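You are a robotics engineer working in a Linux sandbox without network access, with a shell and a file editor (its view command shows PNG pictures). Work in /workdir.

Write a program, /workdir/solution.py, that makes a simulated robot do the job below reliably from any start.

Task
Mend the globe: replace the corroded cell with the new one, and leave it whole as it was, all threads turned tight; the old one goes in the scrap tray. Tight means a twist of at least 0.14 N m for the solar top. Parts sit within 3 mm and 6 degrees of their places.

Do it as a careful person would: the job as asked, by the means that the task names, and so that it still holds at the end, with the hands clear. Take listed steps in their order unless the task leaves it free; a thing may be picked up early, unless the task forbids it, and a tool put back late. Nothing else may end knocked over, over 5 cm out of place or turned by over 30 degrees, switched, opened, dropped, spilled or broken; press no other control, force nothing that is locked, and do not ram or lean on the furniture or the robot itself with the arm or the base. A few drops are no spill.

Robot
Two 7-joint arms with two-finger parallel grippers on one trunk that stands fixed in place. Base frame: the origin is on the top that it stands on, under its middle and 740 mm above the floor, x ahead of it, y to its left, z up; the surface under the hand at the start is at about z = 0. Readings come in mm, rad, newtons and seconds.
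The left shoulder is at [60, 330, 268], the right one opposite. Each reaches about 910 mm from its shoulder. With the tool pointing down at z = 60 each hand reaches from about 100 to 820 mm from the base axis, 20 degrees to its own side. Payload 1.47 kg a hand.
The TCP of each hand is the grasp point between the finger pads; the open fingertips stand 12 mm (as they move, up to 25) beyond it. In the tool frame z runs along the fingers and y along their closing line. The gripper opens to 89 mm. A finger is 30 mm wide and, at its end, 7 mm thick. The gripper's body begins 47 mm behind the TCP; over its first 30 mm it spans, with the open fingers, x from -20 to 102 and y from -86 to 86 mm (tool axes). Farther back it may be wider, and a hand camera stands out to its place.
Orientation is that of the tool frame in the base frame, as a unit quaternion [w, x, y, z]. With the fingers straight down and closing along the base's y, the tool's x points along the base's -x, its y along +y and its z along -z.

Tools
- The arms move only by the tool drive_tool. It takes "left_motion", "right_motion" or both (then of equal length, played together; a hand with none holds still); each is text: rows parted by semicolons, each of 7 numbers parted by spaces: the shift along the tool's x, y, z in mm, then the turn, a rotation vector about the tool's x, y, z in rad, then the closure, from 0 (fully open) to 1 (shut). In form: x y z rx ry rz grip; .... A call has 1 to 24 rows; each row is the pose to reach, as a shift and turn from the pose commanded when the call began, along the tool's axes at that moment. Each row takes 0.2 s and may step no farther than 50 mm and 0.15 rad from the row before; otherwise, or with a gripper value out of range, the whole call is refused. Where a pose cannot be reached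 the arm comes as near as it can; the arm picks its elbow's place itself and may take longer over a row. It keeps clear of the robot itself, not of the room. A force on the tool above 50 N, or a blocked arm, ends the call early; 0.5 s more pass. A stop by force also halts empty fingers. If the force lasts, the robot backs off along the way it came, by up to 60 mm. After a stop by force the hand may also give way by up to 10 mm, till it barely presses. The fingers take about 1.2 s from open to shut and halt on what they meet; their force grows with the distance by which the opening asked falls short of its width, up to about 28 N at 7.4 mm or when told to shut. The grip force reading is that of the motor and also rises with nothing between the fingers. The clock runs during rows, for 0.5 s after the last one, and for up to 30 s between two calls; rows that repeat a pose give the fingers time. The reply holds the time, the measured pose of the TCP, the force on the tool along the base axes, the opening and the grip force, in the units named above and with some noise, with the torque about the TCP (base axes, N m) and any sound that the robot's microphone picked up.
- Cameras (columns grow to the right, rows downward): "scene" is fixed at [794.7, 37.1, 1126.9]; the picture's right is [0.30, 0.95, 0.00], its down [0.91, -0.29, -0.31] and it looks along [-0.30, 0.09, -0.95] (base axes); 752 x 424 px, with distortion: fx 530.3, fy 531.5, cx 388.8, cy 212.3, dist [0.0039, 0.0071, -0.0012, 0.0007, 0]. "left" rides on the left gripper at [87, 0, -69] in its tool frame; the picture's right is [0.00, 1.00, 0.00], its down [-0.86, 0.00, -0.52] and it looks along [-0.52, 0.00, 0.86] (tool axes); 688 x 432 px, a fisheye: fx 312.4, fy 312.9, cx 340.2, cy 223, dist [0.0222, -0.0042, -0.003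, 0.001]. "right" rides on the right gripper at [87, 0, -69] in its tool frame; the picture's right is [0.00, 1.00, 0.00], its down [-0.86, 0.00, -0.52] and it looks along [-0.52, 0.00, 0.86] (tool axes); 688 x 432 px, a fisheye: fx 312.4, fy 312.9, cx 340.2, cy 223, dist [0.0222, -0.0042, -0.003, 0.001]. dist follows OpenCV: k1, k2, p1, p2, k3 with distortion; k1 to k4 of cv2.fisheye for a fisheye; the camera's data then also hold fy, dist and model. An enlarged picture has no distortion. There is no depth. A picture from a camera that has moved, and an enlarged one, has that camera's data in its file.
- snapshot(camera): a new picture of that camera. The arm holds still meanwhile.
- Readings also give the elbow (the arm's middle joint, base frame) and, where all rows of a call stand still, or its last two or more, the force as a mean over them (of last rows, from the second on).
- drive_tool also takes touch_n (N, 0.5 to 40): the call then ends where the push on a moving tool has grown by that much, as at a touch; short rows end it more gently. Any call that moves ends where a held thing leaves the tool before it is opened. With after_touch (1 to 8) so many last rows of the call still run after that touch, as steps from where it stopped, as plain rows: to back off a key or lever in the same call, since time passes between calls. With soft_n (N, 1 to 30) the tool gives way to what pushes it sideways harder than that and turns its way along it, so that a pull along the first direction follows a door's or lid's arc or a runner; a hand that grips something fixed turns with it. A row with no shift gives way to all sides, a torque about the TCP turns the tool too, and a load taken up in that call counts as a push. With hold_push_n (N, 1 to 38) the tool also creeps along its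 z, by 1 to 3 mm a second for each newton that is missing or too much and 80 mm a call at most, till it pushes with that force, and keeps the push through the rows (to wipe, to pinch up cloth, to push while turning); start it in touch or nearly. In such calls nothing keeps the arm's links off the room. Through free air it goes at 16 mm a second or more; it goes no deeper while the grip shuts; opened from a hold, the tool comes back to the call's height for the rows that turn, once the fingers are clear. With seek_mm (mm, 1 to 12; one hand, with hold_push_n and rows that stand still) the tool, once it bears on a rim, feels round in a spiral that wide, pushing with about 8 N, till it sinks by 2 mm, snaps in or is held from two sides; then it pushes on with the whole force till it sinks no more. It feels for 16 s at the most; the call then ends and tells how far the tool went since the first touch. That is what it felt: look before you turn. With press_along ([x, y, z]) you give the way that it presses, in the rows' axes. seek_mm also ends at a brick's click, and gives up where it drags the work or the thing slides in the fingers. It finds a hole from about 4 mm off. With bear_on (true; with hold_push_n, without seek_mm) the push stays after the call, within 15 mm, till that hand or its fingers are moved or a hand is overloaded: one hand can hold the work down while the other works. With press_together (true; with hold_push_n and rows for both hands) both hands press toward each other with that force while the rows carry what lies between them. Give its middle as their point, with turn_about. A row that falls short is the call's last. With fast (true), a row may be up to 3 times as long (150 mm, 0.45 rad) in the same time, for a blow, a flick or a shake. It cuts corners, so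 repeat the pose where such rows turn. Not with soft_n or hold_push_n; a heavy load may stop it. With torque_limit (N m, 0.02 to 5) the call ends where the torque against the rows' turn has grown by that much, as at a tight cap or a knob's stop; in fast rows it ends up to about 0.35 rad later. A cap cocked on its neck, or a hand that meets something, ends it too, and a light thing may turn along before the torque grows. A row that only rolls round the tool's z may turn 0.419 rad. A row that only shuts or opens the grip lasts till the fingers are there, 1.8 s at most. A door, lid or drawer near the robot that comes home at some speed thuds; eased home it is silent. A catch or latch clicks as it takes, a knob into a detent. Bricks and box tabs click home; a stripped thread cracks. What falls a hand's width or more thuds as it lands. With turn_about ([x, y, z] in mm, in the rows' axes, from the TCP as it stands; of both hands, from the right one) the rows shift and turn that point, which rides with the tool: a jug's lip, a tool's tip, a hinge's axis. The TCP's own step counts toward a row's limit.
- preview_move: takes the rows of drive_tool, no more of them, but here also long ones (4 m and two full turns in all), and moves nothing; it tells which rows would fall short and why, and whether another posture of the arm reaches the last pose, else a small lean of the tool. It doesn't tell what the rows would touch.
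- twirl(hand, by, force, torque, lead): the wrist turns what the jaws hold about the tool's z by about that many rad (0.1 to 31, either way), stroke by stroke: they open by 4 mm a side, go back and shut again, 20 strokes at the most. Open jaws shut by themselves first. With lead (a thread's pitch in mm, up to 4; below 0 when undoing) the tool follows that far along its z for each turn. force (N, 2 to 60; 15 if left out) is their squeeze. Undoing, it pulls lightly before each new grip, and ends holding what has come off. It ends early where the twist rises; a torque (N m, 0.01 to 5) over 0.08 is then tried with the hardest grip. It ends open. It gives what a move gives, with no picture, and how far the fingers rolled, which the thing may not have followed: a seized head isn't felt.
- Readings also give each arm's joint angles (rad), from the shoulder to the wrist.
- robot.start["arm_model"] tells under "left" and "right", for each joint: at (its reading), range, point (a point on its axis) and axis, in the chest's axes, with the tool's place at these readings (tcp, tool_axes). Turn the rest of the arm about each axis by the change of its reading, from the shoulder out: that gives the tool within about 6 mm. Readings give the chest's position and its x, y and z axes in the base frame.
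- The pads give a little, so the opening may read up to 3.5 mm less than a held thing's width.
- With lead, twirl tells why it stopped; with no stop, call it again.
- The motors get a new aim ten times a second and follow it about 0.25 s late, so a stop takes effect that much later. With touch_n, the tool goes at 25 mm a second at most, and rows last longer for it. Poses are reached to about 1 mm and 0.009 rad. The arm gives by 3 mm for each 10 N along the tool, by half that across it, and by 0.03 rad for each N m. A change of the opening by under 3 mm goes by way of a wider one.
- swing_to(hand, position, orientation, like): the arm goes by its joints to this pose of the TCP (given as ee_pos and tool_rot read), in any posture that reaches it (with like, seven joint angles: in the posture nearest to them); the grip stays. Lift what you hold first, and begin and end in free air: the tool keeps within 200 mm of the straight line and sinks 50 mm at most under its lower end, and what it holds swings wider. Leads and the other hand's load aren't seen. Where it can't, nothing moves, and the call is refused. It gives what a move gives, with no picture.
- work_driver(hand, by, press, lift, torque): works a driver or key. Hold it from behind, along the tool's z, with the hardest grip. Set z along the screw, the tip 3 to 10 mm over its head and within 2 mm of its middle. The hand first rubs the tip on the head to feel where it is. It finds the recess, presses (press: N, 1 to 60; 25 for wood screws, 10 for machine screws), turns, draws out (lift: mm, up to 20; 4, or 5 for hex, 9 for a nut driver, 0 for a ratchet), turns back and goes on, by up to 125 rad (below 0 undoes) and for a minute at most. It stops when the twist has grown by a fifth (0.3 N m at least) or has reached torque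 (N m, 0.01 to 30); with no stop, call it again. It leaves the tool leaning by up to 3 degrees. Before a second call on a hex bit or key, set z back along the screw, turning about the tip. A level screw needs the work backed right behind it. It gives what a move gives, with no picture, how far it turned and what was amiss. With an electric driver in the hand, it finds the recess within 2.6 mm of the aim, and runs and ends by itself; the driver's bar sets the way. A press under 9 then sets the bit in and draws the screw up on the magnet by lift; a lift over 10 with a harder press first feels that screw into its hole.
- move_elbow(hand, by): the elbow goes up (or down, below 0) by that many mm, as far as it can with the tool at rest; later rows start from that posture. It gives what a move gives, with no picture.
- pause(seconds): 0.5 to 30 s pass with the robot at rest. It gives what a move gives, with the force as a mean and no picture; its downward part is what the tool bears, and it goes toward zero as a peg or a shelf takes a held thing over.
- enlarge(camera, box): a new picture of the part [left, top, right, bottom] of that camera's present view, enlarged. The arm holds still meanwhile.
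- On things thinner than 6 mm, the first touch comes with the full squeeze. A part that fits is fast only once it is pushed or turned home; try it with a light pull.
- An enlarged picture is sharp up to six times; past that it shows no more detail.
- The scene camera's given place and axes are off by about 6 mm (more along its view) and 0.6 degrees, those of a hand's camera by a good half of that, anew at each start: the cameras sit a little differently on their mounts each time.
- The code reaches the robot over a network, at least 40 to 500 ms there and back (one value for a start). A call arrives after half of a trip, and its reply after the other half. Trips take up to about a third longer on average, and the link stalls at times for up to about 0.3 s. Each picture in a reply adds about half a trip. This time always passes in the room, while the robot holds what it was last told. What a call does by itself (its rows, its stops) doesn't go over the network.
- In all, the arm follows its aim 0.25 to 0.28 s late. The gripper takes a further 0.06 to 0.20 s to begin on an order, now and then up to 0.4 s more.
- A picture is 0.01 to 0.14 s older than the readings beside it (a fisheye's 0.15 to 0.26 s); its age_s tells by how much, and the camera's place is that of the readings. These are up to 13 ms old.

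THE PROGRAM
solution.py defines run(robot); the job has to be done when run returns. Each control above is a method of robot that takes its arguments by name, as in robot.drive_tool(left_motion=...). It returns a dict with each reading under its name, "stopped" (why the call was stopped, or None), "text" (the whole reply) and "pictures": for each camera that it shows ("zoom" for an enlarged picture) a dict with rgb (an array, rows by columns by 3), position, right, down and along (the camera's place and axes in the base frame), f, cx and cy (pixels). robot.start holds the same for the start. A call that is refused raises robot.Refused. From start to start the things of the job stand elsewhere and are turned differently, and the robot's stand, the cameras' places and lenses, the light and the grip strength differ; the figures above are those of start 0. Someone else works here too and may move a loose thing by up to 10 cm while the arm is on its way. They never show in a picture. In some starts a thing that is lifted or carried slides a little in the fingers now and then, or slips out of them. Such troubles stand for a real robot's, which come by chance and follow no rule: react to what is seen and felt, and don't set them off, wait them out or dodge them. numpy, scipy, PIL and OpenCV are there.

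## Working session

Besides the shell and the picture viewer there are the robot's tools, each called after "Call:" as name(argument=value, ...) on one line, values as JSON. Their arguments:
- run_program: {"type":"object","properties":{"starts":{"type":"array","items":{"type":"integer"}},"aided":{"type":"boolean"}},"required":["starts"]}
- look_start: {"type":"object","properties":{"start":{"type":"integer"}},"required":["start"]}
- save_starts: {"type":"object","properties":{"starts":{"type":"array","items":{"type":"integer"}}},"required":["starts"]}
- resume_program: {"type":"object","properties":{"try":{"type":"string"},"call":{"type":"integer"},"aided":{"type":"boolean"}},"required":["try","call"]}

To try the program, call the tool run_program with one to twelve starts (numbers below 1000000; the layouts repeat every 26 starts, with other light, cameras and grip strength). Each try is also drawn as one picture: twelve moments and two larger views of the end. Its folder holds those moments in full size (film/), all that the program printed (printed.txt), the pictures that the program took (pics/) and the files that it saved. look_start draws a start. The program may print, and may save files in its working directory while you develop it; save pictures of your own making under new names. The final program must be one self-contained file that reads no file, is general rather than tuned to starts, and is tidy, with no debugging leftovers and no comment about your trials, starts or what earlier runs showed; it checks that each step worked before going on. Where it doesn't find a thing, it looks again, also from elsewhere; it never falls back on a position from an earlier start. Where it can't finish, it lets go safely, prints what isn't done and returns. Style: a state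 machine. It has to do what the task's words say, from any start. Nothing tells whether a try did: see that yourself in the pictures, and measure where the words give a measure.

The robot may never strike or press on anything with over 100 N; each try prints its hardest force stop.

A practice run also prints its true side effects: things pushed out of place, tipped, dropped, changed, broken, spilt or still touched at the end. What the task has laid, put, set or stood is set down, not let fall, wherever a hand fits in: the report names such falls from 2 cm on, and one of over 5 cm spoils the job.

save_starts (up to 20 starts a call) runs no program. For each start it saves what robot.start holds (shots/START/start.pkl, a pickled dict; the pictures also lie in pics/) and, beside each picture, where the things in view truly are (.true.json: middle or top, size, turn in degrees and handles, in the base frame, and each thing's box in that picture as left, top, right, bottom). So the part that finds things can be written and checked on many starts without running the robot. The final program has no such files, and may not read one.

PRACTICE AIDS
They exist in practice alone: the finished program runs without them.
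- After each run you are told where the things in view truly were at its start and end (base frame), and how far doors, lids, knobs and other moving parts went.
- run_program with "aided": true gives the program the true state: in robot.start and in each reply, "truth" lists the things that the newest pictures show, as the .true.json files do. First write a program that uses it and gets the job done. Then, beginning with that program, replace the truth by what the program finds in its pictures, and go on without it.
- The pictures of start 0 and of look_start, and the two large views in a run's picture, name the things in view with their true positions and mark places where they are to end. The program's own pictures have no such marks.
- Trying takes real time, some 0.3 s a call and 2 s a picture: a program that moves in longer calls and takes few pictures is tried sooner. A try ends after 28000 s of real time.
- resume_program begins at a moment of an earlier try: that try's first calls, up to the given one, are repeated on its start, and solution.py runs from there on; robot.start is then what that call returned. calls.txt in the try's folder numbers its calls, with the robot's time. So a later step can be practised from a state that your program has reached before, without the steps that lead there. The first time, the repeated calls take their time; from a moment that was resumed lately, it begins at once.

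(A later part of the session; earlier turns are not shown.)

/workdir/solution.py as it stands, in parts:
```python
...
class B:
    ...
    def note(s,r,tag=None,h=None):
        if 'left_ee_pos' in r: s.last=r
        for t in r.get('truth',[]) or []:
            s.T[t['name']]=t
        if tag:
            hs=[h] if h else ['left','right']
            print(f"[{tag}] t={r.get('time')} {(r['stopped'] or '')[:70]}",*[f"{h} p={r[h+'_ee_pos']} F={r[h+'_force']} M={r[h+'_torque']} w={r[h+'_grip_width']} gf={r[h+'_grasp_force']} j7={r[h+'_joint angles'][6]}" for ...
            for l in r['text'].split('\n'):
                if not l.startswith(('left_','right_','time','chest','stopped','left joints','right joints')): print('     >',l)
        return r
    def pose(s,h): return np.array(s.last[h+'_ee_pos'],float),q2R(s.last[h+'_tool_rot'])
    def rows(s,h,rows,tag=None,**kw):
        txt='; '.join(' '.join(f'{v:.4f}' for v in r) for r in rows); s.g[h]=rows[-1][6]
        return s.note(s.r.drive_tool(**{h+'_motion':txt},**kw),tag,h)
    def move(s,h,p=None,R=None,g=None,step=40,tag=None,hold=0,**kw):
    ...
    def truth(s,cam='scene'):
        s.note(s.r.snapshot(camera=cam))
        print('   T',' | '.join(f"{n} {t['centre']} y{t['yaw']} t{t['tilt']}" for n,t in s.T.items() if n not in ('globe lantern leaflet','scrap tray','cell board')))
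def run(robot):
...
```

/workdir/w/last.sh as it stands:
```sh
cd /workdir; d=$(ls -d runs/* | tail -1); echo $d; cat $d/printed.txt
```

View /workdir/w/t.png

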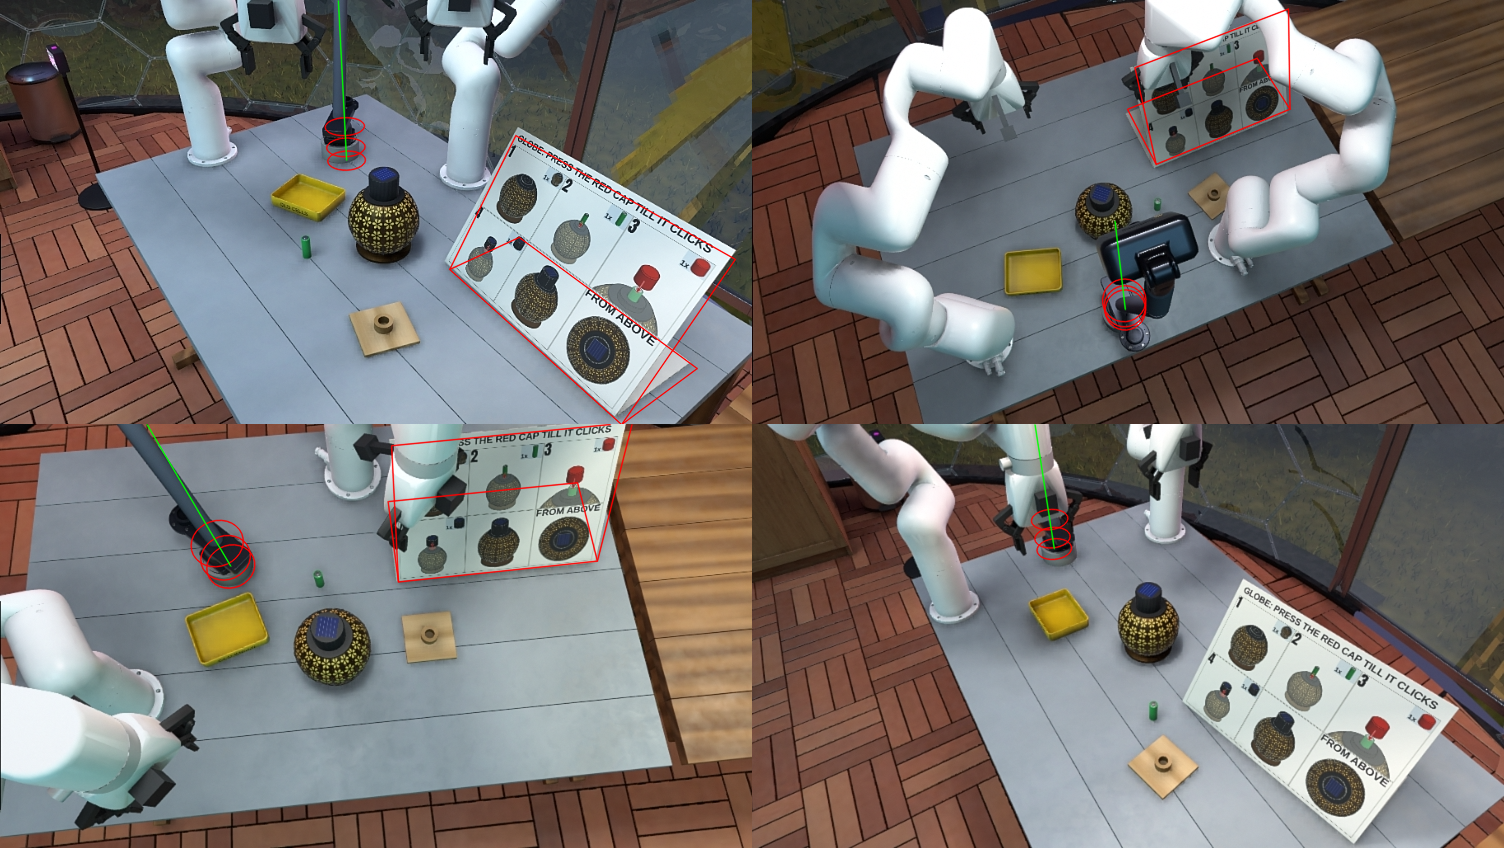

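View /workdir/w/t2.png

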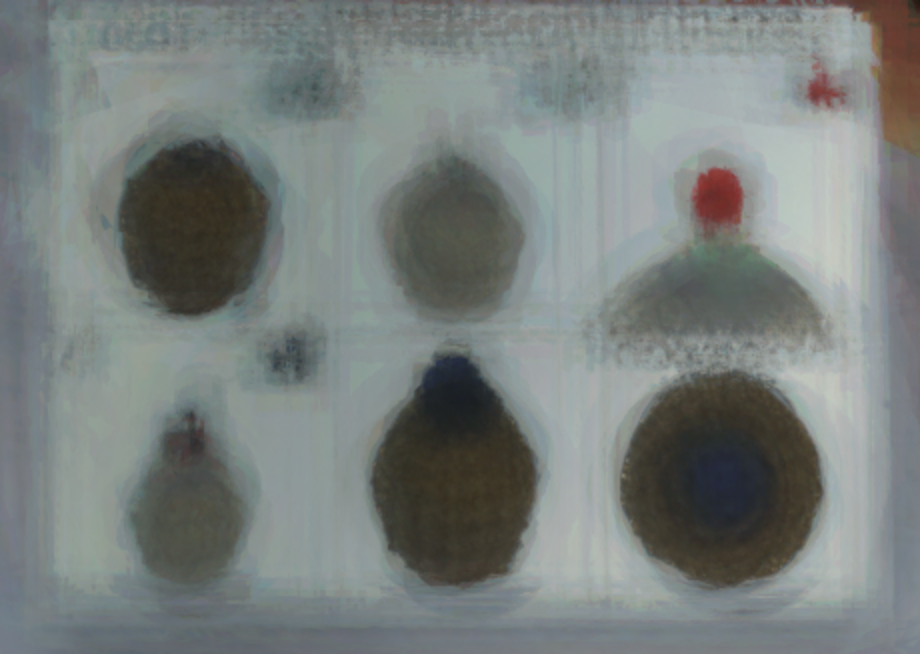

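```bash
cd /workdir; cat > w/aid.py <<'E'
import math
import numpy as np
from scipy.spatial.transform import Rotation
np.set_printoptions(precision=1,suppress=True,linewidth=200)
Z=np.array([0,0,1.])
def wrap(a): return (a+math.pi)%(2*math.pi)-math.pi
def down(psi):
    c,s=math.cos(psi),math.sin(psi)
    return np.array([[c,s,0],[s,-c,0],[0,0,-1.]])
class W:
    def __init__(s,robot): s.robot=robot; s.now=robot.start; s.T={}; s.note(robot.start)
    def note(s,r):
        if 'left_ee_pos' in r: s.now=r
        for t in r.get('truth') or []:
            if 'centre' not in t: t['centre']=t['top'][:2]+[14]
            o=s.T.get(t['name']); 
            if o and t['name'] in('globe lantern','scrap tray','cell board','globe lantern leaflet') and np.linalg.norm(np.subtract(o['centre'],t['centre']))>3: print('  MOVED',t['name'],o['centre'],t['centre'],o['yaw'],t['yaw'])
            s.T[t['name']]=t
        x=[l for l in r['text'].split('\n') if not l.startswith(('left_','right_','time','chest','left joints','right joints')) and 'as much as was asked' not in l and l and 'an f, cx' not in l]
        if x: print('    >',r.get('time'),x)
        return r
    def call(s,name,**k): return s.note(getattr(s.robot,name)(**k))
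class Hand:
    def __init__(s,w,name):
        s.w,s.name=w,name; s.side=1 if name=='right' else -1; s.sh=np.array([60,-330.*s.side]); s.g=0
    def rd(s,k): return s.w.now[s.name+'_'+k]
    @property
    def p(s): return np.array(s.rd('ee_pos'))
    @property
    def R(s):
        q=s.rd('tool_rot'); return Rotation.from_quat([*q[1:],q[0]]).as_matrix()
    def polar(s,p): d=np.array(p[:2])-s.sh; return math.hypot(*d),math.atan2(d[1],d[0])
    @property
    def b(s):
        R=s.R; b=math.atan2(R[1,0],R[0,0])-s.polar(s.p)[1]; j=-s.side*s.rd('joint angles')[6]
        return j+wrap(b-j)
    def rows(s,rows,**k):
        s.g=rows[-1][6]
        return s.w.call('drive_tool',**{s.name+'_motion':';'.join(' '.join(f'{v:.4f}' for v in r) for r in rows)},**k)
    def follow(s,poses,**k):
        p0,R0=s.p,s.R
        while poses:
            n=0
            while n<min(24,len(poses)) and Rotation.from_matrix(R0.T@poses[n][1]).magnitude()<2.9: n+=1
            r=s.rows([[*(R0.T@(p-p0)),*Rotation.from_matrix(R0.T@R).as_rotvec(),s.g] for p,R in poses[:n]],**k)
            if r['stopped']: break
            (p0,R0),poses=poses[n-1],poses[n:]
        return r
    def arc(s,p,b):
        (r0,f0),(r1,f1),b0,z0=s.polar(s.p),s.polar(p),s.b,s.p[2]
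        n=math.ceil(max(1,math.hypot(r1-r0,max(r0,r1)*(f1-f0),p[2]-z0)/42,abs(f1+b-f0-b0)/.135))
        P=[]
        for t in np.arange(1,n+1)/n:
            r,f=r0+t*(r1-r0),f0+t*(f1-f0)
            P.append((np.array([*(s.sh+r*np.array([math.cos(f),math.sin(f)])),z0+t*(p[2]-z0)]),down(f+b0+t*(b-b0))))
        return s.follow(P)
    def line(s,p,R=None,step=40,**k):
        p=np.array(p,float);p0,R0=s.p,s.R
        R=down(math.atan2(R0[1,0],R0[0,0])) if R is None else R
        v=Rotation.from_matrix(R0.T@R).as_rotvec(); n=math.ceil(max(1,np.linalg.norm(p-p0)/step,np.linalg.norm(v)/.135))
        return s.follow([(p0+(p-p0)*t,R0@Rotation.from_rotvec(v*t).as_matrix()) for t in np.arange(1,n+1)/n],**k)
    def settle(s,p):
        for _ in range(3):
            if np.linalg.norm(s.p-p)<.5: break
            s.line(p)
    def shift(s,dz,step=20,**k):
        n=math.ceil(abs(dz)/step); return s.rows([[0,0,-dz*i/n,0,0,0,s.g] for i in range(1,n+1)],**k)
    def grip(s,g): return s.rows([[0]*6+[g]])
    def go(s,p,b,z=260):
        if s.p[2]<z-3: s.line([*s.p[:2],z])
        s.arc([p[0],p[1],max(z,p[2])],b)
        if p[2]<z: s.line(p)
        s.settle(np.array(p,float))
    def roll(s,by,rate,**k):
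        done=0
        while abs(by-done)>1e-3:
            d=np.clip(by-done,-min(2.8,24*rate),min(2.8,24*rate)); n=math.ceil(abs(d)/rate-1e-6)
            r=s.rows([[0,0,0,0,0,d*i/n,s.g] for i in range(1,n+1)],**k); done+=d
            if r['stopped']: break
        return r
    def log(s,t): print(f"[{t}] t={s.w.now['time']} {s.name[0]} p={s.p} b={s.b:.2f} F={s.rd('force')} Mz={s.rd('torque')[2]} w={s.rd('grip_width')} j3={s.rd('joint angles')[2]} ez={s.rd('elbow')[2]}")
PTS=np.array([[x,y,z] for x in(-18,0,18) for y,z in((-65,-50),(65,-50),(-40,-10),(40,-10),(-30,22),(30,22))]+[[x,y,z] for x in (70,102) for y in(-22,22) for z in(-47,-100)]+[[40*math.cos(a),55*math.sin(a),z] for a in np.arange(8)*.785 for z in(-80,-130,-200,-280)])
def run(robot):
    w=W(robot); H={n:Hand(w,n) for n in('left','right')}
    C=lambda n:np.array(w.T[n]['centre'],float)
    def park(h):
        if h.p[2]<300: h.line([*h.p[:2],330])
        h.arc([323,-426*h.side,380],h.side*1.0)
    def look(cam='scene',n=None):
        w.call('snapshot',camera=cam)
        if n and n in w.T: print('     ',n,w.T[n]['centre'],w.T[n]['yaw'],'tilt',w.T[n]['tilt'])
    def clear(P,skip=()):
        L=C('globe lantern'); d=[np.linalg.norm(P-L-[0,0,3],axis=-1)-72,np.maximum(np.linalg.norm((P-L)[...,:2],axis=-1)-30,P[...,2]-180),np.linalg.norm(P[...,:2],axis=-1)-55]
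        if 'globe lantern' in skip: d=d[2:]
        for h in H.values(): d.append(np.linalg.norm(P[...,:2]-h.sh,axis=-1)-70)
        for n,t in w.T.items():
            if n in skip or n=='globe lantern': continue
            y=math.radians(t['yaw']); q=P-C(n); u=q[...,0]*math.cos(y)+q[...,1]*math.sin(y); v=-q[...,0]*math.sin(y)+q[...,1]*math.cos(y); S=(t['size']+[28])[:3]
            e=np.max([abs(u)-S[0]/2,abs(v)-S[1]/2,abs(q[...,2])-S[2]/2],0)
            if 'leaf' in n: e=np.maximum(e,-(v+96)*.89+P[...,2]*.45)
            d.append(e)
        return np.min(d,0)
    def bestb(h,p,skip):
        bs=np.arange(-2.3,2.31,.115); c=[min(45,clear(np.array(p)+PTS@down(h.polar(p)[1]+b).T,skip).min())-abs(b-h.b) for b in bs]
        return bs[int(np.argmax(c))]
    def use(*ps):
        far='right' if C('globe lantern leaflet')[1]>0 else 'left'
        cost=lambda h:sum(max(0,h.polar(p)[0]-640)+max(0,250-h.polar(p)[0])+500*max(0,h.side*h.polar(p)[1]-1.5)*(h.polar(p)[0]>280) for p in ps)+10*(h.name!=far)
        h=min(H.values(),key=cost)
        for o in H.values():
            if o is not h and np.linalg.norm(o.p[:2]-[323,-426*o.side])>20: park(o)
        return h
    def spot(h):
        L=C('globe lantern'); G=np.array([[x,y,10.] for x in range(180,600,20) for y in range(-300,300,20)])
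        return max(G,key=lambda p:min(90,clear(p,[]),clear(p+[0,0,60]))-.1*np.linalg.norm(p-L)-max(0,h.polar(p)[0]-600)-max(0,280-h.polar(p)[0]))
    def pick(h,n,dz,op,b=None):
        for k in range(3):
            p=C(n)+[0,0,dz]; bb=bestb(h,p,[n,'globe lantern'] if p[2]>100 else [n]) if b is None else b
            if h.g!=op: h.grip(op)
            h.go(p+[0,0,50],bb); look(h.name)
            if np.linalg.norm(C(n)+[0,0,dz]-p)>5: print('  MOVED',n,p,C(n)); continue
            h.line(p); h.settle(p); look(h.name)
            if np.linalg.norm(C(n)+[0,0,dz]-p)>5: print('  MOVED LATE',n,p,C(n)); continue
            h.grip(1); h.log('picked '+n); return
    def rel(h,n):
        look(h.name); o=h.R.T@(C(n)-h.p); print('      in hand',n,o,'tilt',w.T[n]['tilt'],'w',h.rd('grip_width'))
        if h.rd('grip_width')<5: look('scene',n); raise SystemError('lost')
        return C(n)-h.p
    def place(h,n,xy,zc,op,b=None,release=True):
        h.shift(45,10); o=rel(h,n); p=np.array([xy[0],xy[1],zc])-o*Z
        b=bestb(h,p,[n,'scrap tray']+(['globe lantern'] if zc>100 else [])) if b is None else b
        hi=40 if zc>100 else 12
        h.go(p+[0,0,hi+5],b); o=rel(h,n)
        if zc>100: xy=C('globe lantern')
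        p=np.array([xy[0],xy[1],zc])-o; h.settle(p+[0,0,hi]); h.shift(-hi-6,3,touch_n=4); h.log('set '+n)
        if release: h.grip(op); h.shift(50); look(h.name,n)
    for h in H.values(): park(h); h.log('park')
    look()
    if 'globe lantern leaflet' not in w.T: w.T['globe lantern leaflet']=dict(centre=[700,500,133],size=[10,10,10],yaw=0)
    try:
        L=C('globe lantern'); h=use(L); pick(h,'solar top',10,0,-2.4)
        for k in range(4):
            h.roll(-.4,.05,hold_push_n=4); h.roll(-4.4,.3,hold_push_n=4); h.log('undo'); z=h.p[2]
            h.shift(6,1,touch_n=8); h.log('pull')
            if h.p[2]>z+3: break
            h.line(h.p); h.grip(0.1); h.roll(4.8,.4); h.settle(C('globe lantern')*[1,1,0]+Z*h.p[2]); h.grip(1)
        look(h.name,'globe lantern')
        place(h,'solar top',spot(h),22,0)
        h.go(L+[0,0,160],h.b); look(h.name)
        pick(h,'contact cap',14,.3); h.shift(6,1); place(h,'contact cap',spot(h),13,.3)
        h=use(L,C('scrap tray')); h.go(L+[0,0,160],0); look(h.name)
        pick(h,'corroded cell',33,.5); place(h,'corroded cell',C('scrap tray'),29,.5)
        h=use(L,C('new cell')); pick(h,'new cell',33,.5); place(h,'new cell',L,139,.5)
        h=use(L,C('contact cap')); pick(h,'contact cap',14,.3); place(h,'contact cap',L,157,.3,release=False)
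        h.shift(-10,1,touch_n=20); h.log('click'); h.line(h.p); h.grip(.3); h.shift(50); look(h.name,'contact cap')
        h=use(L,C('solar top')); pick(h,'solar top',10,0); place(h,'solar top',L,160,0,b=2.4,release=False)
        h.roll(4.8,.3,hold_push_n=4,torque_limit=.15); h.log('do')
        h.line(h.p); h.grip(0.1); h.roll(-4.8,.4); h.settle(C('globe lantern')*[1,1,0]+Z*h.p[2]); h.grip(1)
        h.roll(3.8,.3,hold_push_n=4,torque_limit=.15); h.log('do'); M=[]
        for k in range(20):
            h.roll(.08,.04); M.append((round(h.b,2),h.rd('torque')[2]))
            if M[-1][1]>.24: break
        print(M); h.line(h.p); h.grip(0); h.shift(60); look(h.name,'solar top'); look('scene','globe lantern')
    except SystemError: print('LOST')
E
cp w/aid.py solution.py
```

```text
(no output)
```

Call:
run_program(starts=[0], aided=true)

```text
start 0: the program ran to its end; ended at 318 s after 235 calls; force stops 0; side effects: none; picture: runs/011_start0/film.png
truly, at the start (base frame, mm): globe lantern middle [304.0, 105.0, 72.0], turned 70.0 degrees; new cell middle [600.0, 191.0, 25.0], turned 35.0 degrees; solar top middle [304.0, 105.0, 156.0], turned 70.0 degrees; scrap tray top [212.0, -86.0, 4.0], turned 68.0 degrees; cell board middle [427.0, 244.0, 12.0], turned 77.0 degrees; globe lantern leaflet middle [428.0, 511.0, 133.0], turned 46.0 degrees
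truly, at the end (base frame, mm): globe lantern middle [303.0, 105.0, 72.0], turned 68.0 degrees; new cell middle [303.0, 106.0, 139.0], turned 4.0 degrees; contact cap middle [303.0, 105.0, 157.0], turned 114.0 degrees; solar top middle [303.0, 105.0, 156.0], turned 77.0 degrees; corroded cell middle [213.0, -86.0, 29.0], turned 48.0 degrees; scrap tray top [212.0, -86.0, 4.0], turned 68.0 degrees; cell board middle [427.0, 244.0, 12.0], turned 77.0 degrees; scrap tray middle [212.0, -86.0, 14.0], turned 68.0 degrees; globe lantern leaflet middle [428.0, 511.0, 133.0], turned 46.0 degrees

    > None ['taken']
[picked corroded cell] t=133.9 r p=[304.2 105.3 171.5] b=0.00 F=[0.0, 0.3, -0.3] Mz=-0.02 w=17.8 j3=1.059 ez=539.8
    > None ['taken']
      in hand corroded cell [-0.3 -0.6 32. ] tilt 0 w 17.8
    > None ['taken']
      in hand corroded cell [-1.  -0.5 32. ] tilt 0 w 17.8
[set corroded cell] t=147.8 r p=[213.5 -86.2  61.4] b=-0.34 F=[-0.6, -0.4, 1.4] Mz=0.01 w=17.8 j3=1.1 ez=538.0
    > None ['taken']
      corroded cell [213.0, -86.0, 29.0] 48.0 tilt 0
    > None ['taken']
    > None ['taken']
[picked new cell] t=172.6 l p=[600.7 190.4  58.3] b=-1.03 F=[0.1, -0.2, 0.9] Mz=-0.01 w=17.9 j3=-0.429 ez=490.5
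    > None ['taken']
      in hand new cell [-0.4  0.9 33.2] tilt 1 w 17.9
    > None ['taken']
      in hand new cell [-0.2 -0.4 33.4] tilt 1 w 17.9
[set new cell] t=191.2 l p=[304.4 104.9 172.1] b=-1.03 F=[0.5, -0.3, 1.3] Mz=0.0 w=17.9 j3=-0.218 ez=555.8
    > None ['taken']
      new cell [304.0, 106.0, 139.0] 6.0 tilt 0
    > None ['taken']
    > None ['taken']
[picked contact cap] t=216.4 r p=[179.2 221.4  26.9] b=1.96 F=[-0.4, 0.6, 0.3] Mz=-0.01 w=33.8 j3=0.497 ez=470.6
    > None ['taken']
      in hand contact cap [-0.8 -0.2 13.8] tilt 0 w 33.8
    > None ['taken']
      in hand contact cap [-0.4  0.1 14.1] tilt 0 w 33.8
[set contact cap] t=233.2 r p=[304.  105.3 172.1] b=2.19 F=[-1.7, -0.5, 1.9] Mz=-0.03 w=33.8 j3=0.564 ez=549.1
    > 235.9 ['heard: snap']
[click] t=235.9 r p=[303.7 105.5 171.1] b=2.18 F=[-5.5, -8.8, 16.4] Mz=0.01 w=33.8 j3=0.564 ez=548.3
    > None ['taken']
      contact cap [304.0, 105.0, 157.0] 116.0 tilt 0
    > None ['taken']
    > None ['taken']
[picked solar top] t=260.7 r p=[461.1  60.3  32.5] b=-0.46 F=[0.3, -0.1, 0.6] Mz=0.0 w=57.5 j3=0.19 ez=485.8
    > None ['taken']
      in hand solar top [ 0.2 -0.6 10.6] tilt 0 w 57.5
    > None ['taken']
      in hand solar top [-0.3 -0.2 10.8] tilt 0 w 57.5
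[set solar top] t=280.0 r p=[303.7 105.4 171.2] b=2.40 F=[1.3, 0.1, -0.6] Mz=0.01 w=57.5 j3=0.623 ez=547.6
[do] t=284.8 r p=[303.9 105.1 168.8] b=-2.41 F=[1.0, -0.6, 2.8] Mz=0.02 w=57.5 j3=0.239 ez=549.9
[do] t=300.7 r p=[304.1 105.2 166.3] b=-1.40 F=[0.7, -1.5, 3.2] Mz=0.0 w=57.0 j3=0.333 ez=548.9
[(-1.48, 0.04), (-1.56, 0.04), (-1.64, 0.01), (-1.72, 0.04), (-1.8, 0.05), (-1.88, 0.06), (-1.96, 0.14), (-2.03, 0.15), (-2.11, 0.22), (-2.19, 0.24), (-2.27, 0.46)]
    > None ['taken']
      solar top [303.0, 105.0, 156.0] 77.0 tilt 0
    > None ['taken']
      globe lantern [303.0, 105.0, 72.0] 68.0 tilt 0
```

```bash
cd /workdir; sh w/last.sh | cut -c1-330
```

```text
runs/011_start0
[park] t=4.5 l p=[322.4 426.1 380.1] b=-1.00 F=[0.0, 0.1, -0.6] Mz=0.01 w=89.1 j3=-0.429 ez=513.5
[park] t=9.1 r p=[ 322.2 -424.   379.3] b=1.00 F=[0.5, -0.2, -0.5] Mz=0.01 w=88.6 j3=-0.175 ez=529.0
    > None ['taken']
    > None ['taken']
    > None ['taken']
[picked solar top] t=24.6 r p=[303.9 104.6 165.4] b=-2.40 F=[-1.8, 0.5, 0.0] Mz=-0.03 w=57.1 j3=0.92 ez=542.9
[undo] t=31.6 r p=[303.1 105.  167.8] b=2.40 F=[-3.6, -1.5, 4.7] Mz=-0.03 w=56.9 j3=1.545 ez=460.2
[pull] t=33.5 r p=[303.5 104.1 168. ] b=2.40 F=[-1.2, 2.5, -6.9] Mz=0.05 w=56.9 j3=1.548 ez=461.0
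[undo] t=52.6 r p=[303.9 105.5 173.4] b=2.40 F=[0.0, -2.3, 4.4] Mz=-0.01 w=57.8 j3=1.473 ez=489.0
[pull] t=54.6 r p=[303.6 105.1 176.9] b=2.40 F=[2.1, -0.6, -1.7] Mz=-0.01 w=57.8 j3=1.482 ez=489.0
    > None ['taken']
      globe lantern [304.0, 105.0, 72.0] 70.0 tilt 0
    > None ['taken']
      in hand solar top [ 0.4 -0.2 13.4] tilt 0 w 57.8
    > None ['taken']
      in hand solar top [ 0.9  0.3 12.4] tilt 0 w 57.8
[set solar top] t=74.4 r p=[460.5  60.1  35.2] b=-0.46 F=[-0.1, 0.9, 0.6] Mz=-0.03 w=57.8 j3=0.67 ez=469.5
    > None ['taken']
      solar top [461.0, 60.0, 22.0] 80.0 tilt 0
    > None ['taken']
    > None ['taken']
    > None ['taken']
[picked contact cap] t=94.8 r p=[303.8 105.1 171.3] b=-0.46 F=[0.4, 0.3, 0.7] Mz=-0.02 w=33.2 j3=0.993 ez=541.7
    > 96.8 ['heard: pop']
    > None ['taken']
      in hand contact cap [-0.1 -0.1 14.3] tilt 0 w 33.2
    > None ['taken']
      in hand contact cap [-0.2  0.2 14.5] tilt 1 w 33.2
[set contact cap] t=110.6 r p=[179.4 220.9  27.2] b=0.11 F=[0.2, 0.4, 0.9] Mz=0.01 w=33.2 j3=0.84 ez=446.5
    > None ['taken']
      contact cap [180.0, 221.0, 13.0] 120.0 tilt 0
    > None ['taken']
    > None ['taken']
    > None ['taken']
[picked corroded cell] t=133.9 r p=[304.2 105.3 171.5] b=0.00 F=[0.0, 0.3, -0.3] Mz=-0.02 w=17.8 j3=1.059 ez=539.8
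    > None ['taken']
      in hand corroded cell [-0.3 -0.6 32. ] tilt 0 w 17.8
    > None ['taken']
      in hand corroded cell [-1.  -0.5 32. ] tilt 0 w 17.8
[set corroded cell] t=147.8 r p=[213.5 -86.2  61.4] b=-0.34 F=[-0.6, -0.4, 1.4] Mz=0.01 w=17.8 j3=1.1 ez=538.0
    > None ['taken']
      corroded cell [213.0, -86.0, 29.0] 48.0 tilt 0
    > None ['taken']
    > None ['taken']
[picked new cell] t=172.6 l p=[600.7 190.4  58.3] b=-1.03 F=[0.1, -0.2, 0.9] Mz=-0.01 w=17.9 j3=-0.429 ez=490.5
    > None ['taken']
      in hand new cell [-0.4  0.9 33.2] tilt 1 w 17.9
    > None ['taken']
      in hand new cell [-0.2 -0.4 33.4] tilt 1 w 17.9
[set new cell] t=191.2 l p=[304.4 104.9 172.1] b=-1.03 F=[0.5, -0.3, 1.3] Mz=0.0 w=17.9 j3=-0.218 ez=555.8
    > None ['taken']
      new cell [304.0, 106.0, 139.0] 6.0 tilt 0
    > None ['taken']
    > None ['taken']
[picked contact cap] t=216.4 r p=[179.2 221.4  26.9] b=1.96 F=[-0.4, 0.6, 0.3] Mz=-0.01 w=33.8 j3=0.497 ez=470.6
    > None ['taken']
      in hand contact cap [-0.8 -0.2 13.8] tilt 0 w 33.8
    > None ['taken']
      in hand contact cap [-0.4  0.1 14.1] tilt 0 w 33.8
[set contact cap] t=233.2 r p=[304.  105.3 172.1] b=2.19 F=[-1.7, -0.5, 1.9] Mz=-0.03 w=33.8 j3=0.564 ez=549.1
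    > 235.9 ['heard: snap']
[click] t=235.9 r p=[303.7 105.5 171.1] b=2.18 F=[-5.5, -8.8, 16.4] Mz=0.01 w=33.8 j3=0.564 ez=548.3
    > None ['taken']
      contact cap [304.0, 105.0, 157.0] 116.0 tilt 0
    > None ['taken']
    > None ['taken']
[picked solar top] t=260.7 r p=[461.1  60.3  32.5] b=-0.46 F=[0.3, -0.1, 0.6] Mz=0.0 w=57.5 j3=0.19 ez=485.8
    > None ['taken']
      in hand solar top [ 0.2 -0.6 10.6] tilt 0 w 57.5
    > None ['taken']
      in hand solar top [-0.3 -0.2 10.8] tilt 0 w 57.5
[set solar top] t=280.0 r p=[303.7 105.4 171.2] b=2.40 F=[1.3, 0.1, -0.6] Mz=0.01 w=57.5 j3=0.623 ez=547.6
[do] t=284.8 r p=[303.9 105.1 168.8] b=-2.41 F=[1.0, -0.6, 2.8] Mz=0.02 w=57.5 j3=0.239 ez=549.9
[do] t=300.7 r p=[304.1 105.2 166.3] b=-1.40 F=[0.7, -1.5, 3.2] Mz=0.0 w=57.0 j3=0.333 ez=548.9
[(-1.48, 0.04), (-1.56, 0.04), (-1.64, 0.01), (-1.72, 0.04), (-1.8, 0.05), (-1.88, 0.06), (-1.96, 0.14), (-2.03, 0.15), (-2.11, 0.22), (-2.19, 0.24), (-2.27, 0.46)]
    > None ['taken']
      solar top [303.0, 105.0, 156.0] 77.0 tilt 0
    > None ['taken']
      globe lantern [303.0, 105.0, 72.0] 68.0 tilt 0
```

```bash
cd /workdir; sed -i "s/and l and 'an f, cx' not in l/and l and l!='taken' and 'an f, cx' not in l/" w/aid.py; cat - w/aid.py > solution.py <<'E'
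import builtins
def print(*a):
    with open('log.txt','a') as f: builtins.print(*a,file=f)
E
```

```text
(no output)
```

Call:
run_program(starts=[1,2,3,4,5,6,7,8,9,10,11,12], aided=true)

```text
start 1: the program ran to its end; ended at 290 s after 233 calls; force stops 0; side effects: none; picture: runs/012_start1/film.png
truly, at the start (base frame, mm): globe lantern middle [256.0, 100.0, 72.0], turned 70.0 degrees; new cell middle [358.0, 215.0, 25.0], turned -3.0 degrees; solar top middle [256.0, 100.0, 156.0], turned 70.0 degrees; scrap tray top [143.0, -63.0, 4.0], turned 60.0 degrees; globe lantern leaflet middle [322.0, 526.0, 133.0], turned 59.0 degrees; cell board middle [471.0, 239.0, 12.0], turned 32.0 degrees
truly, at the end (base frame, mm): globe lantern middle [256.0, 100.0, 72.0], turned 70.0 degrees; new cell middle [256.0, 100.0, 139.0], turned 2.0 degrees; solar top middle [256.0, 100.0, 156.0], turned 81.0 degrees; corroded cell middle [143.0, -63.0, 29.0], turned 18.0 degrees; scrap tray top [143.0, -63.0, 4.0], turned 60.0 degrees; scrap tray middle [143.0, -63.0, 14.0], turned 60.0 degrees; globe lantern leaflet middle [322.0, 526.0, 133.0], turned 59.0 degrees; cell board middle [471.0, 239.0, 12.0], turned 32.0 degrees

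start 2: the program ran to its end; ended at 268 s after 226 calls; force stops 0; side effects: none; picture: runs/012_start2/film.png
truly, at the start (base frame, mm): globe lantern middle [454.0, 111.0, 72.0], turned 61.0 degrees; new cell middle [315.0, 222.0, 25.0], turned 38.0 degrees; solar top middle [454.0, 111.0, 156.0], turned 61.0 degrees; scrap tray top [191.0, 26.0, 4.0], turned 37.0 degrees; globe lantern leaflet middle [390.0, 531.0, 133.0], turned 56.0 degrees; cell board middle [533.0, 311.0, 12.0], turned 29.0 degrees
truly, at the end (base frame, mm): globe lantern middle [453.0, 110.0, 72.0], turned 59.0 degrees; new cell middle [454.0, 110.0, 139.0], turned 21.0 degrees; solar top middle [453.0, 110.0, 156.0], turned 68.0 degrees; corroded cell middle [192.0, 25.0, 29.0], turned 81.0 degrees; scrap tray top [191.0, 26.0, 4.0], turned 37.0 degrees; cell board middle [533.0, 311.0, 12.0], turned 29.0 degrees; globe lantern leaflet middle [390.0, 531.0, 133.0], turned 56.0 degrees; scrap tray middle [191.0, 26.0, 14.0], turned 37.0 degrees

start 3: the program ran to its end; ended at 298 s after 232 calls; force stops 0; side effects: globe dead was dropped, not set down; picture: runs/012_start3/film.png
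truly, at the start (base frame, mm): globe lantern middle [307.0, -13.0, 72.0], turned 33.0 degrees; new cell middle [176.0, 88.0, 25.0], turned -97.0 degrees; solar top middle [307.0, -13.0, 156.0], turned 33.0 degrees; scrap tray top [105.0, -108.0, 4.0], turned 63.0 degrees; cell board middle [424.0, 138.0, 12.0], turned 45.0 degrees; globe lantern leaflet middle [377.0, 407.0, 133.0], turned 45.0 degrees
truly, at the end (base frame, mm): globe lantern middle [307.0, -13.0, 72.0], turned 33.0 degrees; new cell middle [307.0, -13.0, 139.0], turned -123.0 degrees; contact cap middle [307.0, -13.0, 157.0], turned 27.0 degrees; solar top middle [307.0, -13.0, 156.0], turned 32.0 degrees; corroded cell middle [106.0, -109.0, 29.0], turned -6.0 degrees; scrap tray top [105.0, -108.0, 4.0], turned 63.0 degrees; cell board middle [424.0, 138.0, 12.0], turned 45.0 degrees; globe lantern leaflet middle [377.0, 407.0, 133.0], turned 45.0 degrees; scrap tray middle [105.0, -108.0, 14.0], turned 63.0 degrees

start 4: the program ran to its end; ended at 311 s after 249 calls; force stops 0; side effects: none; picture: runs/012_start4/film.png
truly, at the start (base frame, mm): globe lantern middle [354.0, 65.0, 72.0], turned 0.0 degrees; new cell middle [441.0, 323.0, 25.0], turned -74.0 degrees; solar top middle [354.0, 65.0, 156.0], turned 0.0 degrees; scrap tray top [148.0, -64.0, 4.0], turned 53.0 degrees; globe lantern leaflet middle [389.0, 498.0, 133.0], turned 39.0 degrees; scrap tray middle [148.0, -64.0, 14.0], turned 53.0 degrees; cell board middle [464.0, 214.0, 12.0], turned 35.0 degrees
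truly, at the end (base frame, mm): globe lantern middle [355.0, 65.0, 72.0], turned 0.0 degrees; new cell middle [355.0, 65.0, 139.0], turned -115.0 degrees; contact cap middle [355.0, 65.0, 157.0], turned 176.0 degrees; solar top middle [355.0, 65.0, 156.0], turned 25.0 degrees; corroded cell middle [146.0, -64.0, 29.0], turned 52.0 degrees; scrap tray top [148.0, -64.0, 4.0], turned 53.0 degrees; cell board middle [464.0, 214.0, 12.0], turned 35.0 degrees; globe lantern leaflet middle [389.0, 498.0, 133.0], turned 39.0 degrees; scrap tray middle [148.0, -64.0, 14.0], turned 53.0 degrees

start 5: the program ran to its end; ended at 273 s after 229 calls; force stops 0; side effects: none; picture: runs/012_start5/film.png
truly, at the start (base frame, mm): globe lantern middle [359.0, 51.0, 72.0], turned 21.0 degrees; new cell middle [403.0, 214.0, 25.0], turned 83.0 degrees; solar top middle [359.0, 51.0, 156.0], turned 21.0 degrees; scrap tray top [171.0, -63.0, 4.0], turned 50.0 degrees; globe lantern leaflet middle [384.0, 474.0, 133.0], turned 46.0 degrees; scrap tray middle [171.0, -63.0, 14.0], turned 50.0 degrees
truly, at the end (base frame, mm): globe lantern middle [360.0, 49.0, 72.0], turned 15.0 degrees; new cell middle [361.0, 49.0, 139.0], turned 70.0 degrees; solar top middle [360.0, 49.0, 156.0], turned 23.0 degrees; corroded cell middle [170.0, -65.0, 29.0], turned 36.0 degrees; scrap tray top [171.0, -63.0, 4.0], turned 50.0 degrees; scrap tray middle [171.0, -63.0, 14.0], turned 50.0 degrees; globe lantern leaflet middle [384.0, 474.0, 133.0], turned 46.0 degrees; cell board middle [504.0, 232.0, 12.0], turned 39.0 degrees

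start 6: the program ran to its end; ended at 43 s after 24 calls; force stops 0; side effects: none; picture: runs/012_start6/film.png
truly, at the start (base frame, mm): globe lantern middle [116.0, -129.0, 72.0], turned -86.0 degrees; new cell middle [12.0, -141.0, 25.0], turned 171.0 degrees; solar top middle [116.0, -129.0, 156.0], turned -86.0 degrees; scrap tray top [224.0, 172.0, 4.0], turned -115.0 degrees; globe lantern leaflet middle [429.0, -352.0, 133.0], turned -71.0 degrees; cell board middle [180.0, -270.0, 12.0], turned -90.0 degrees
truly, at the end (base frame, mm): globe lantern middle [116.0, -129.0, 72.0], turned -86.0 degrees; new cell middle [12.0, -141.0, 25.0], turned 171.0 degrees; solar top middle [116.0, -129.0, 156.0], turned -86.0 degrees; scrap tray top [224.0, 172.0, 4.0], turned -115.0 degrees; cell board middle [180.0, -270.0, 12.0], turned -90.0 degrees; globe lantern leaflet middle [429.0, -352.0, 133.0], turned -71.0 degrees; scrap tray middle [224.0, 172.0, 14.0], turned -115.0 degrees

start 7: the program ran to its end; ended at 291 s after 232 calls; force stops 0; side effects: none; picture: runs/012_start7/film.png
truly, at the start (base frame, mm): globe lantern middle [245.0, -48.0, 72.0], turned -43.0 degrees; new cell middle [228.0, -190.0, 25.0], turned 167.0 degrees; solar top middle [245.0, -48.0, 156.0], turned -43.0 degrees; scrap tray top [181.0, 169.0, 4.0], turned -107.0 degrees; globe lantern leaflet middle [442.0, -434.0, 133.0], turned -88.0 degrees; cell board middle [201.0, -343.0, 12.0], turned -74.0 degrees; scrap tray middle [181.0, 169.0, 14.0], turned -107.0 degrees
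truly, at the end (base frame, mm): globe lantern middle [244.0, -47.0, 72.0], turned -44.0 degrees; solar top middle [244.0, -47.0, 156.0], turned -3.0 degrees; corroded cell middle [181.0, 169.0, 29.0], turned -25.0 degrees; scrap tray top [181.0, 169.0, 4.0], turned -107.0 degrees; scrap tray middle [181.0, 169.0, 14.0], turned -107.0 degrees; globe lantern leaflet middle [442.0, -434.0, 133.0], turned -88.0 degrees; cell board middle [201.0, -343.0, 12.0], turned -74.0 degrees

start 8: the program ran to its end; ended at 372 s after 240 calls; force stops 0; side effects: none; picture: runs/012_start8/film.png
truly, at the start (base frame, mm): globe lantern middle [160.0, -26.0, 72.0], turned -145.0 degrees; new cell middle [197.0, -219.0, 33.0], turned 113.0 degrees; solar top middle [160.0, -26.0, 156.0], turned -145.0 degrees; scrap tray top [231.0, 217.0, 4.0], turned -62.0 degrees; globe lantern leaflet middle [434.0, -307.0, 133.0], turned -85.0 degrees; scrap tray middle [231.0, 217.0, 14.0], turned -62.0 degrees; cell board middle [231.0, -218.0, 12.0], turned -94.0 degrees
truly, at the end (base frame, mm): globe lantern middle [160.0, -26.0, 72.0], turned -145.0 degrees; solar top middle [160.0, -26.0, 156.0], turned -179.0 degrees; corroded cell middle [232.0, 217.0, 29.0], turned -143.0 degrees; scrap tray top [231.0, 217.0, 4.0], turned -62.0 degrees; cell board middle [231.0, -218.0, 12.0], turned -94.0 degrees; scrap tray middle [231.0, 217.0, 14.0], turned -62.0 degrees; globe lantern leaflet middle [434.0, -307.0, 133.0], turned -85.0 degrees

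start 9: the program ran to its end; ended at 309 s after 226 calls; force stops 0; side effects: none; picture: runs/012_start9/film.png
truly, at the start (base frame, mm): globe lantern middle [376.0, 150.0, 72.0], turned 45.0 degrees; new cell middle [502.0, 25.0, 25.0], turned 157.0 degrees; solar top middle [376.0, 150.0, 156.0], turned 45.0 degrees; scrap tray top [245.0, -39.0, 4.0], turned 61.0 degrees; globe lantern leaflet middle [474.0, 509.0, 133.0], turned 30.0 degrees; scrap tray middle [245.0, -39.0, 14.0], turned 61.0 degrees; cell board middle [565.0, 204.0, 12.0], turned 37.0 degrees
truly, at the end (base frame, mm): globe lantern middle [375.0, 149.0, 72.0], turned 42.0 degrees; new cell middle [376.0, 150.0, 139.0], turned 173.0 degrees; solar top middle [375.0, 149.0, 156.0], turned 51.0 degrees; corroded cell middle [245.0, -38.0, 29.0], turned 45.0 degrees; scrap tray top [245.0, -39.0, 4.0], turned 61.0 degrees; cell board middle [565.0, 204.0, 12.0], turned 37.0 degrees; scrap tray middle [245.0, -39.0, 14.0], turned 61.0 degrees; globe lantern leaflet middle [474.0, 509.0, 133.0], turned 30.0 degrees

start 10: the program ran to its end; ended at 362 s after 224 calls; force stops 0; side effects: none; picture: runs/012_start10/film.png
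truly, at the start (base frame, mm): globe lantern middle [336.0, 95.0, 72.0], turned 98.0 degrees; new cell middle [464.0, 37.0, 25.0], turned 0.0 degrees; solar top middle [336.0, 95.0, 156.0], turned 98.0 degrees; scrap tray top [246.0, -89.0, 4.0], turned 48.0 degrees; cell board middle [506.0, 239.0, 12.0], turned 32.0 degrees; globe lantern leaflet middle [462.0, 494.0, 133.0], turned 52.0 degrees
truly, at the end (base frame, mm): globe lantern middle [336.0, 95.0, 72.0], turned 98.0 degrees; new cell middle [337.0, 96.0, 139.0], turned 15.0 degrees; solar top middle [336.0, 95.0, 156.0], turned 175.0 degrees; corroded cell middle [246.0, -88.0, 29.0], turned 73.0 degrees; scrap tray top [246.0, -89.0, 4.0], turned 48.0 degrees; scrap tray middle [246.0, -89.0, 14.0], turned 48.0 degrees; cell board middle [506.0, 239.0, 12.0], turned 32.0 degrees; globe lantern leaflet middle [462.0, 494.0, 133.0], turned 52.0 degrees

start 11: the program ran to its end; ended at 273 s after 222 calls; force stops 0; side effects: none; picture: runs/012_start11/film.png
truly, at the start (base frame, mm): globe lantern middle [486.0, 36.0, 72.0], turned 30.0 degrees; new cell middle [428.0, 194.0, 25.0], turned -137.0 degrees; solar top middle [486.0, 36.0, 156.0], turned 30.0 degrees; scrap tray top [254.0, -57.0, 4.0], turned 19.0 degrees; scrap tray middle [254.0, -57.0, 14.0], turned 19.0 degrees; cell board middle [559.0, 209.0, 12.0], turned 58.0 degrees
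truly, at the end (base frame, mm): globe lantern middle [486.0, 37.0, 72.0], turned 29.0 degrees; new cell middle [486.0, 37.0, 139.0], turned -154.0 degrees; solar top middle [486.0, 37.0, 156.0], turned 35.0 degrees; corroded cell middle [255.0, -57.0, 29.0], turned 44.0 degrees; scrap tray top [254.0, -57.0, 4.0], turned 19.0 degrees; cell board middle [559.0, 209.0, 12.0], turned 58.0 degrees; scrap tray middle [254.0, -57.0, 14.0], turned 19.0 degrees; globe lantern leaflet middle [506.0, 508.0, 133.0], turned 31.0 degrees

start 12: the program ran to its end; ended at 275 s after 237 calls; force stops 0; side effects: none; picture: runs/012_start12/film.png
truly, at the start (base frame, mm): globe lantern middle [284.0, 69.0, 72.0], turned 25.0 degrees; new cell middle [411.0, 195.0, 33.0], turned -123.0 degrees; solar top middle [284.0, 69.0, 156.0], turned 25.0 degrees; scrap tray top [129.0, -61.0, 4.0], turned 54.0 degrees; cell board middle [423.0, 239.0, 12.0], turned 40.0 degrees; globe lantern leaflet middle [365.0, 488.0, 133.0], turned 55.0 degrees
truly, at the end (base frame, mm): globe lantern middle [287.0, 66.0, 72.0], turned 21.0 degrees; new cell middle [287.0, 66.0, 139.0], turned -124.0 degrees; solar top middle [287.0, 66.0, 156.0], turned 87.0 degrees; corroded cell middle [128.0, -61.0, 29.0], turned -30.0 degrees; scrap tray top [129.0, -61.0, 4.0], turned 54.0 degrees; scrap tray middle [129.0, -61.0, 14.0], turned 54.0 degrees; cell board middle [423.0, 239.0, 12.0], turned 40.0 degrees; globe lantern leaflet middle [365.0, 488.0, 133.0], turned 55.0 degrees
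```

```bash
cd /workdir; for d in $(ls -d runs/* | tail -12); do echo $d; grep -e MOVED -e LOST -e '>' $d/log.txt | grep -v -e "heard: pop'" -e "heard: snap'" | cut -c1-260; done
```

```text
runs/012_start1
runs/012_start10
runs/012_start11
runs/012_start12
runs/012_start2
runs/012_start3
    > 140.7 ['left hand out of reach, approached as far as the arm can: row 1 (row 1: the arm would meet the other arm; short by 8.0 mm and 0.0 rad)']
    > 141.6 ['left hand out of reach, approached as far as the arm can: row 1 (row 1: the arm would meet the other arm; short by 37.0 mm and 0.0 rad)']
    > 142.4 ['left hand out of reach, approached as far as the arm can: row 1 (row 1: the arm would meet the other arm; short by 38.0 mm and 0.0 rad)']
    > 143.3 ['left hand out of reach, approached as far as the arm can: row 1 (row 1: the arm would meet the other arm; short by 38.0 mm and 0.0 rad)']
    > 144.4 ['left hand out of reach, approached as far as the arm can: row 1 (row 1: the arm would meet the other arm; short by 39.0 mm and 0.0 rad)']
    > 145.3 ['left hand out of reach, approached as far as the arm can: row 1 (row 1: the arm would meet the other arm; short by 39.0 mm and 0.0 rad)']
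    > 146.2 ['left hand out of reach, approached as far as the arm can: row 1 (row 1: the arm would meet the other arm; short by 37.0 mm and 0.0 rad)']
    > 147.1 ['left hand out of reach, approached as far as the arm can: row 1 (row 1: the arm would meet the other arm; short by 3.0 mm and 0.0 rad)']
    > 148.5 ['heard: thud']
runs/012_start4
runs/012_start5
runs/012_start6
    > 0.0 ['head pan, tilt: [0.403, 1.201]']
    > 4.6 ['head pan, tilt: [0.403, 1.201]']
    > 10.0 ['head pan, tilt: [0.403, 1.201]']
    > 12.3 ['head pan, tilt: [0.403, 1.201]']
    > 18.2 ['head pan, tilt: [0.403, 1.201]']
    > 19.8 ['head pan, tilt: [0.403, 1.201]']
    > 20.9 ['left hand out of reach, approached as far as the arm can: row 1 (row 1: the arm would meet the other arm; short by 15.0 mm and 0.0 rad)', 'head pan, tilt: [0.403, 1.201]']
    > 22.0 ['left hand out of reach, approached as far as the arm can: row 1 (row 1: the arm would meet the other arm; short by 37.0 mm and 0.0 rad)', 'head pan, tilt: [0.403, 1.201]']
    > 23.2 ['left hand out of reach, approached as far as the arm can: row 1 (row 1: the arm would meet the other arm; short by 37.0 mm and 0.0 rad)', 'head pan, tilt: [0.403, 1.201]']
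    > 24.3 ['left hand out of reach, approached as far as the arm can: row 1 (row 1: the arm would meet the other arm; short by 35.0 mm and 0.0 rad)', 'head pan, tilt: [0.403, 1.201]']
    > 26.1 ['left hand out of reach, approached as far as the arm can: row 1 (row 1: the arm would meet the other arm; short by 31.0 mm and 0.0 rad)', 'head pan, tilt: [0.403, 1.201]']
    > 27.2 ['left hand out of reach, approached as far as the arm can: row 1 (row 1: the arm would meet the other arm; short by 30.0 mm and 0.0 rad)', 'head pan, tilt: [0.403, 1.201]']
    > 28.4 ['left hand out of reach, approached as far as the arm can: row 1 (row 1: the arm would meet the other arm; short by 28.0 mm and 0.0 rad)', 'head pan, tilt: [0.403, 1.201]']
    > 29.5 ['left hand out of reach, approached as far as the arm can: row 1 (row 1: the arm would meet the other arm; short by 28.0 mm and 0.0 rad)', 'head pan, tilt: [0.403, 1.201]']
    > 32.5 ['head pan, tilt: [0.403, 1.201]']
    > 35.0 ['head pan, tilt: [0.403, 1.201]']
    > 36.7 ["left hand out of reach, approached as far as the arm can: row 4 (row 4: the arm would meet the robot's body; short by 0.0 mm and 0.279 rad)", 'head pan, tilt: [0.403, 1.201]', 'stops so far: 1', 'stopped in row 4 (left hand): the arm was blocked (
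    > 38.8 ['head pan, tilt: [0.403, 1.201]', 'stops so far: 1']
    > 41.8 ['head pan, tilt: [0.403, 1.201]', 'stops so far: 1']
LOST
runs/012_start7
runs/012_start8
runs/012_start9
```

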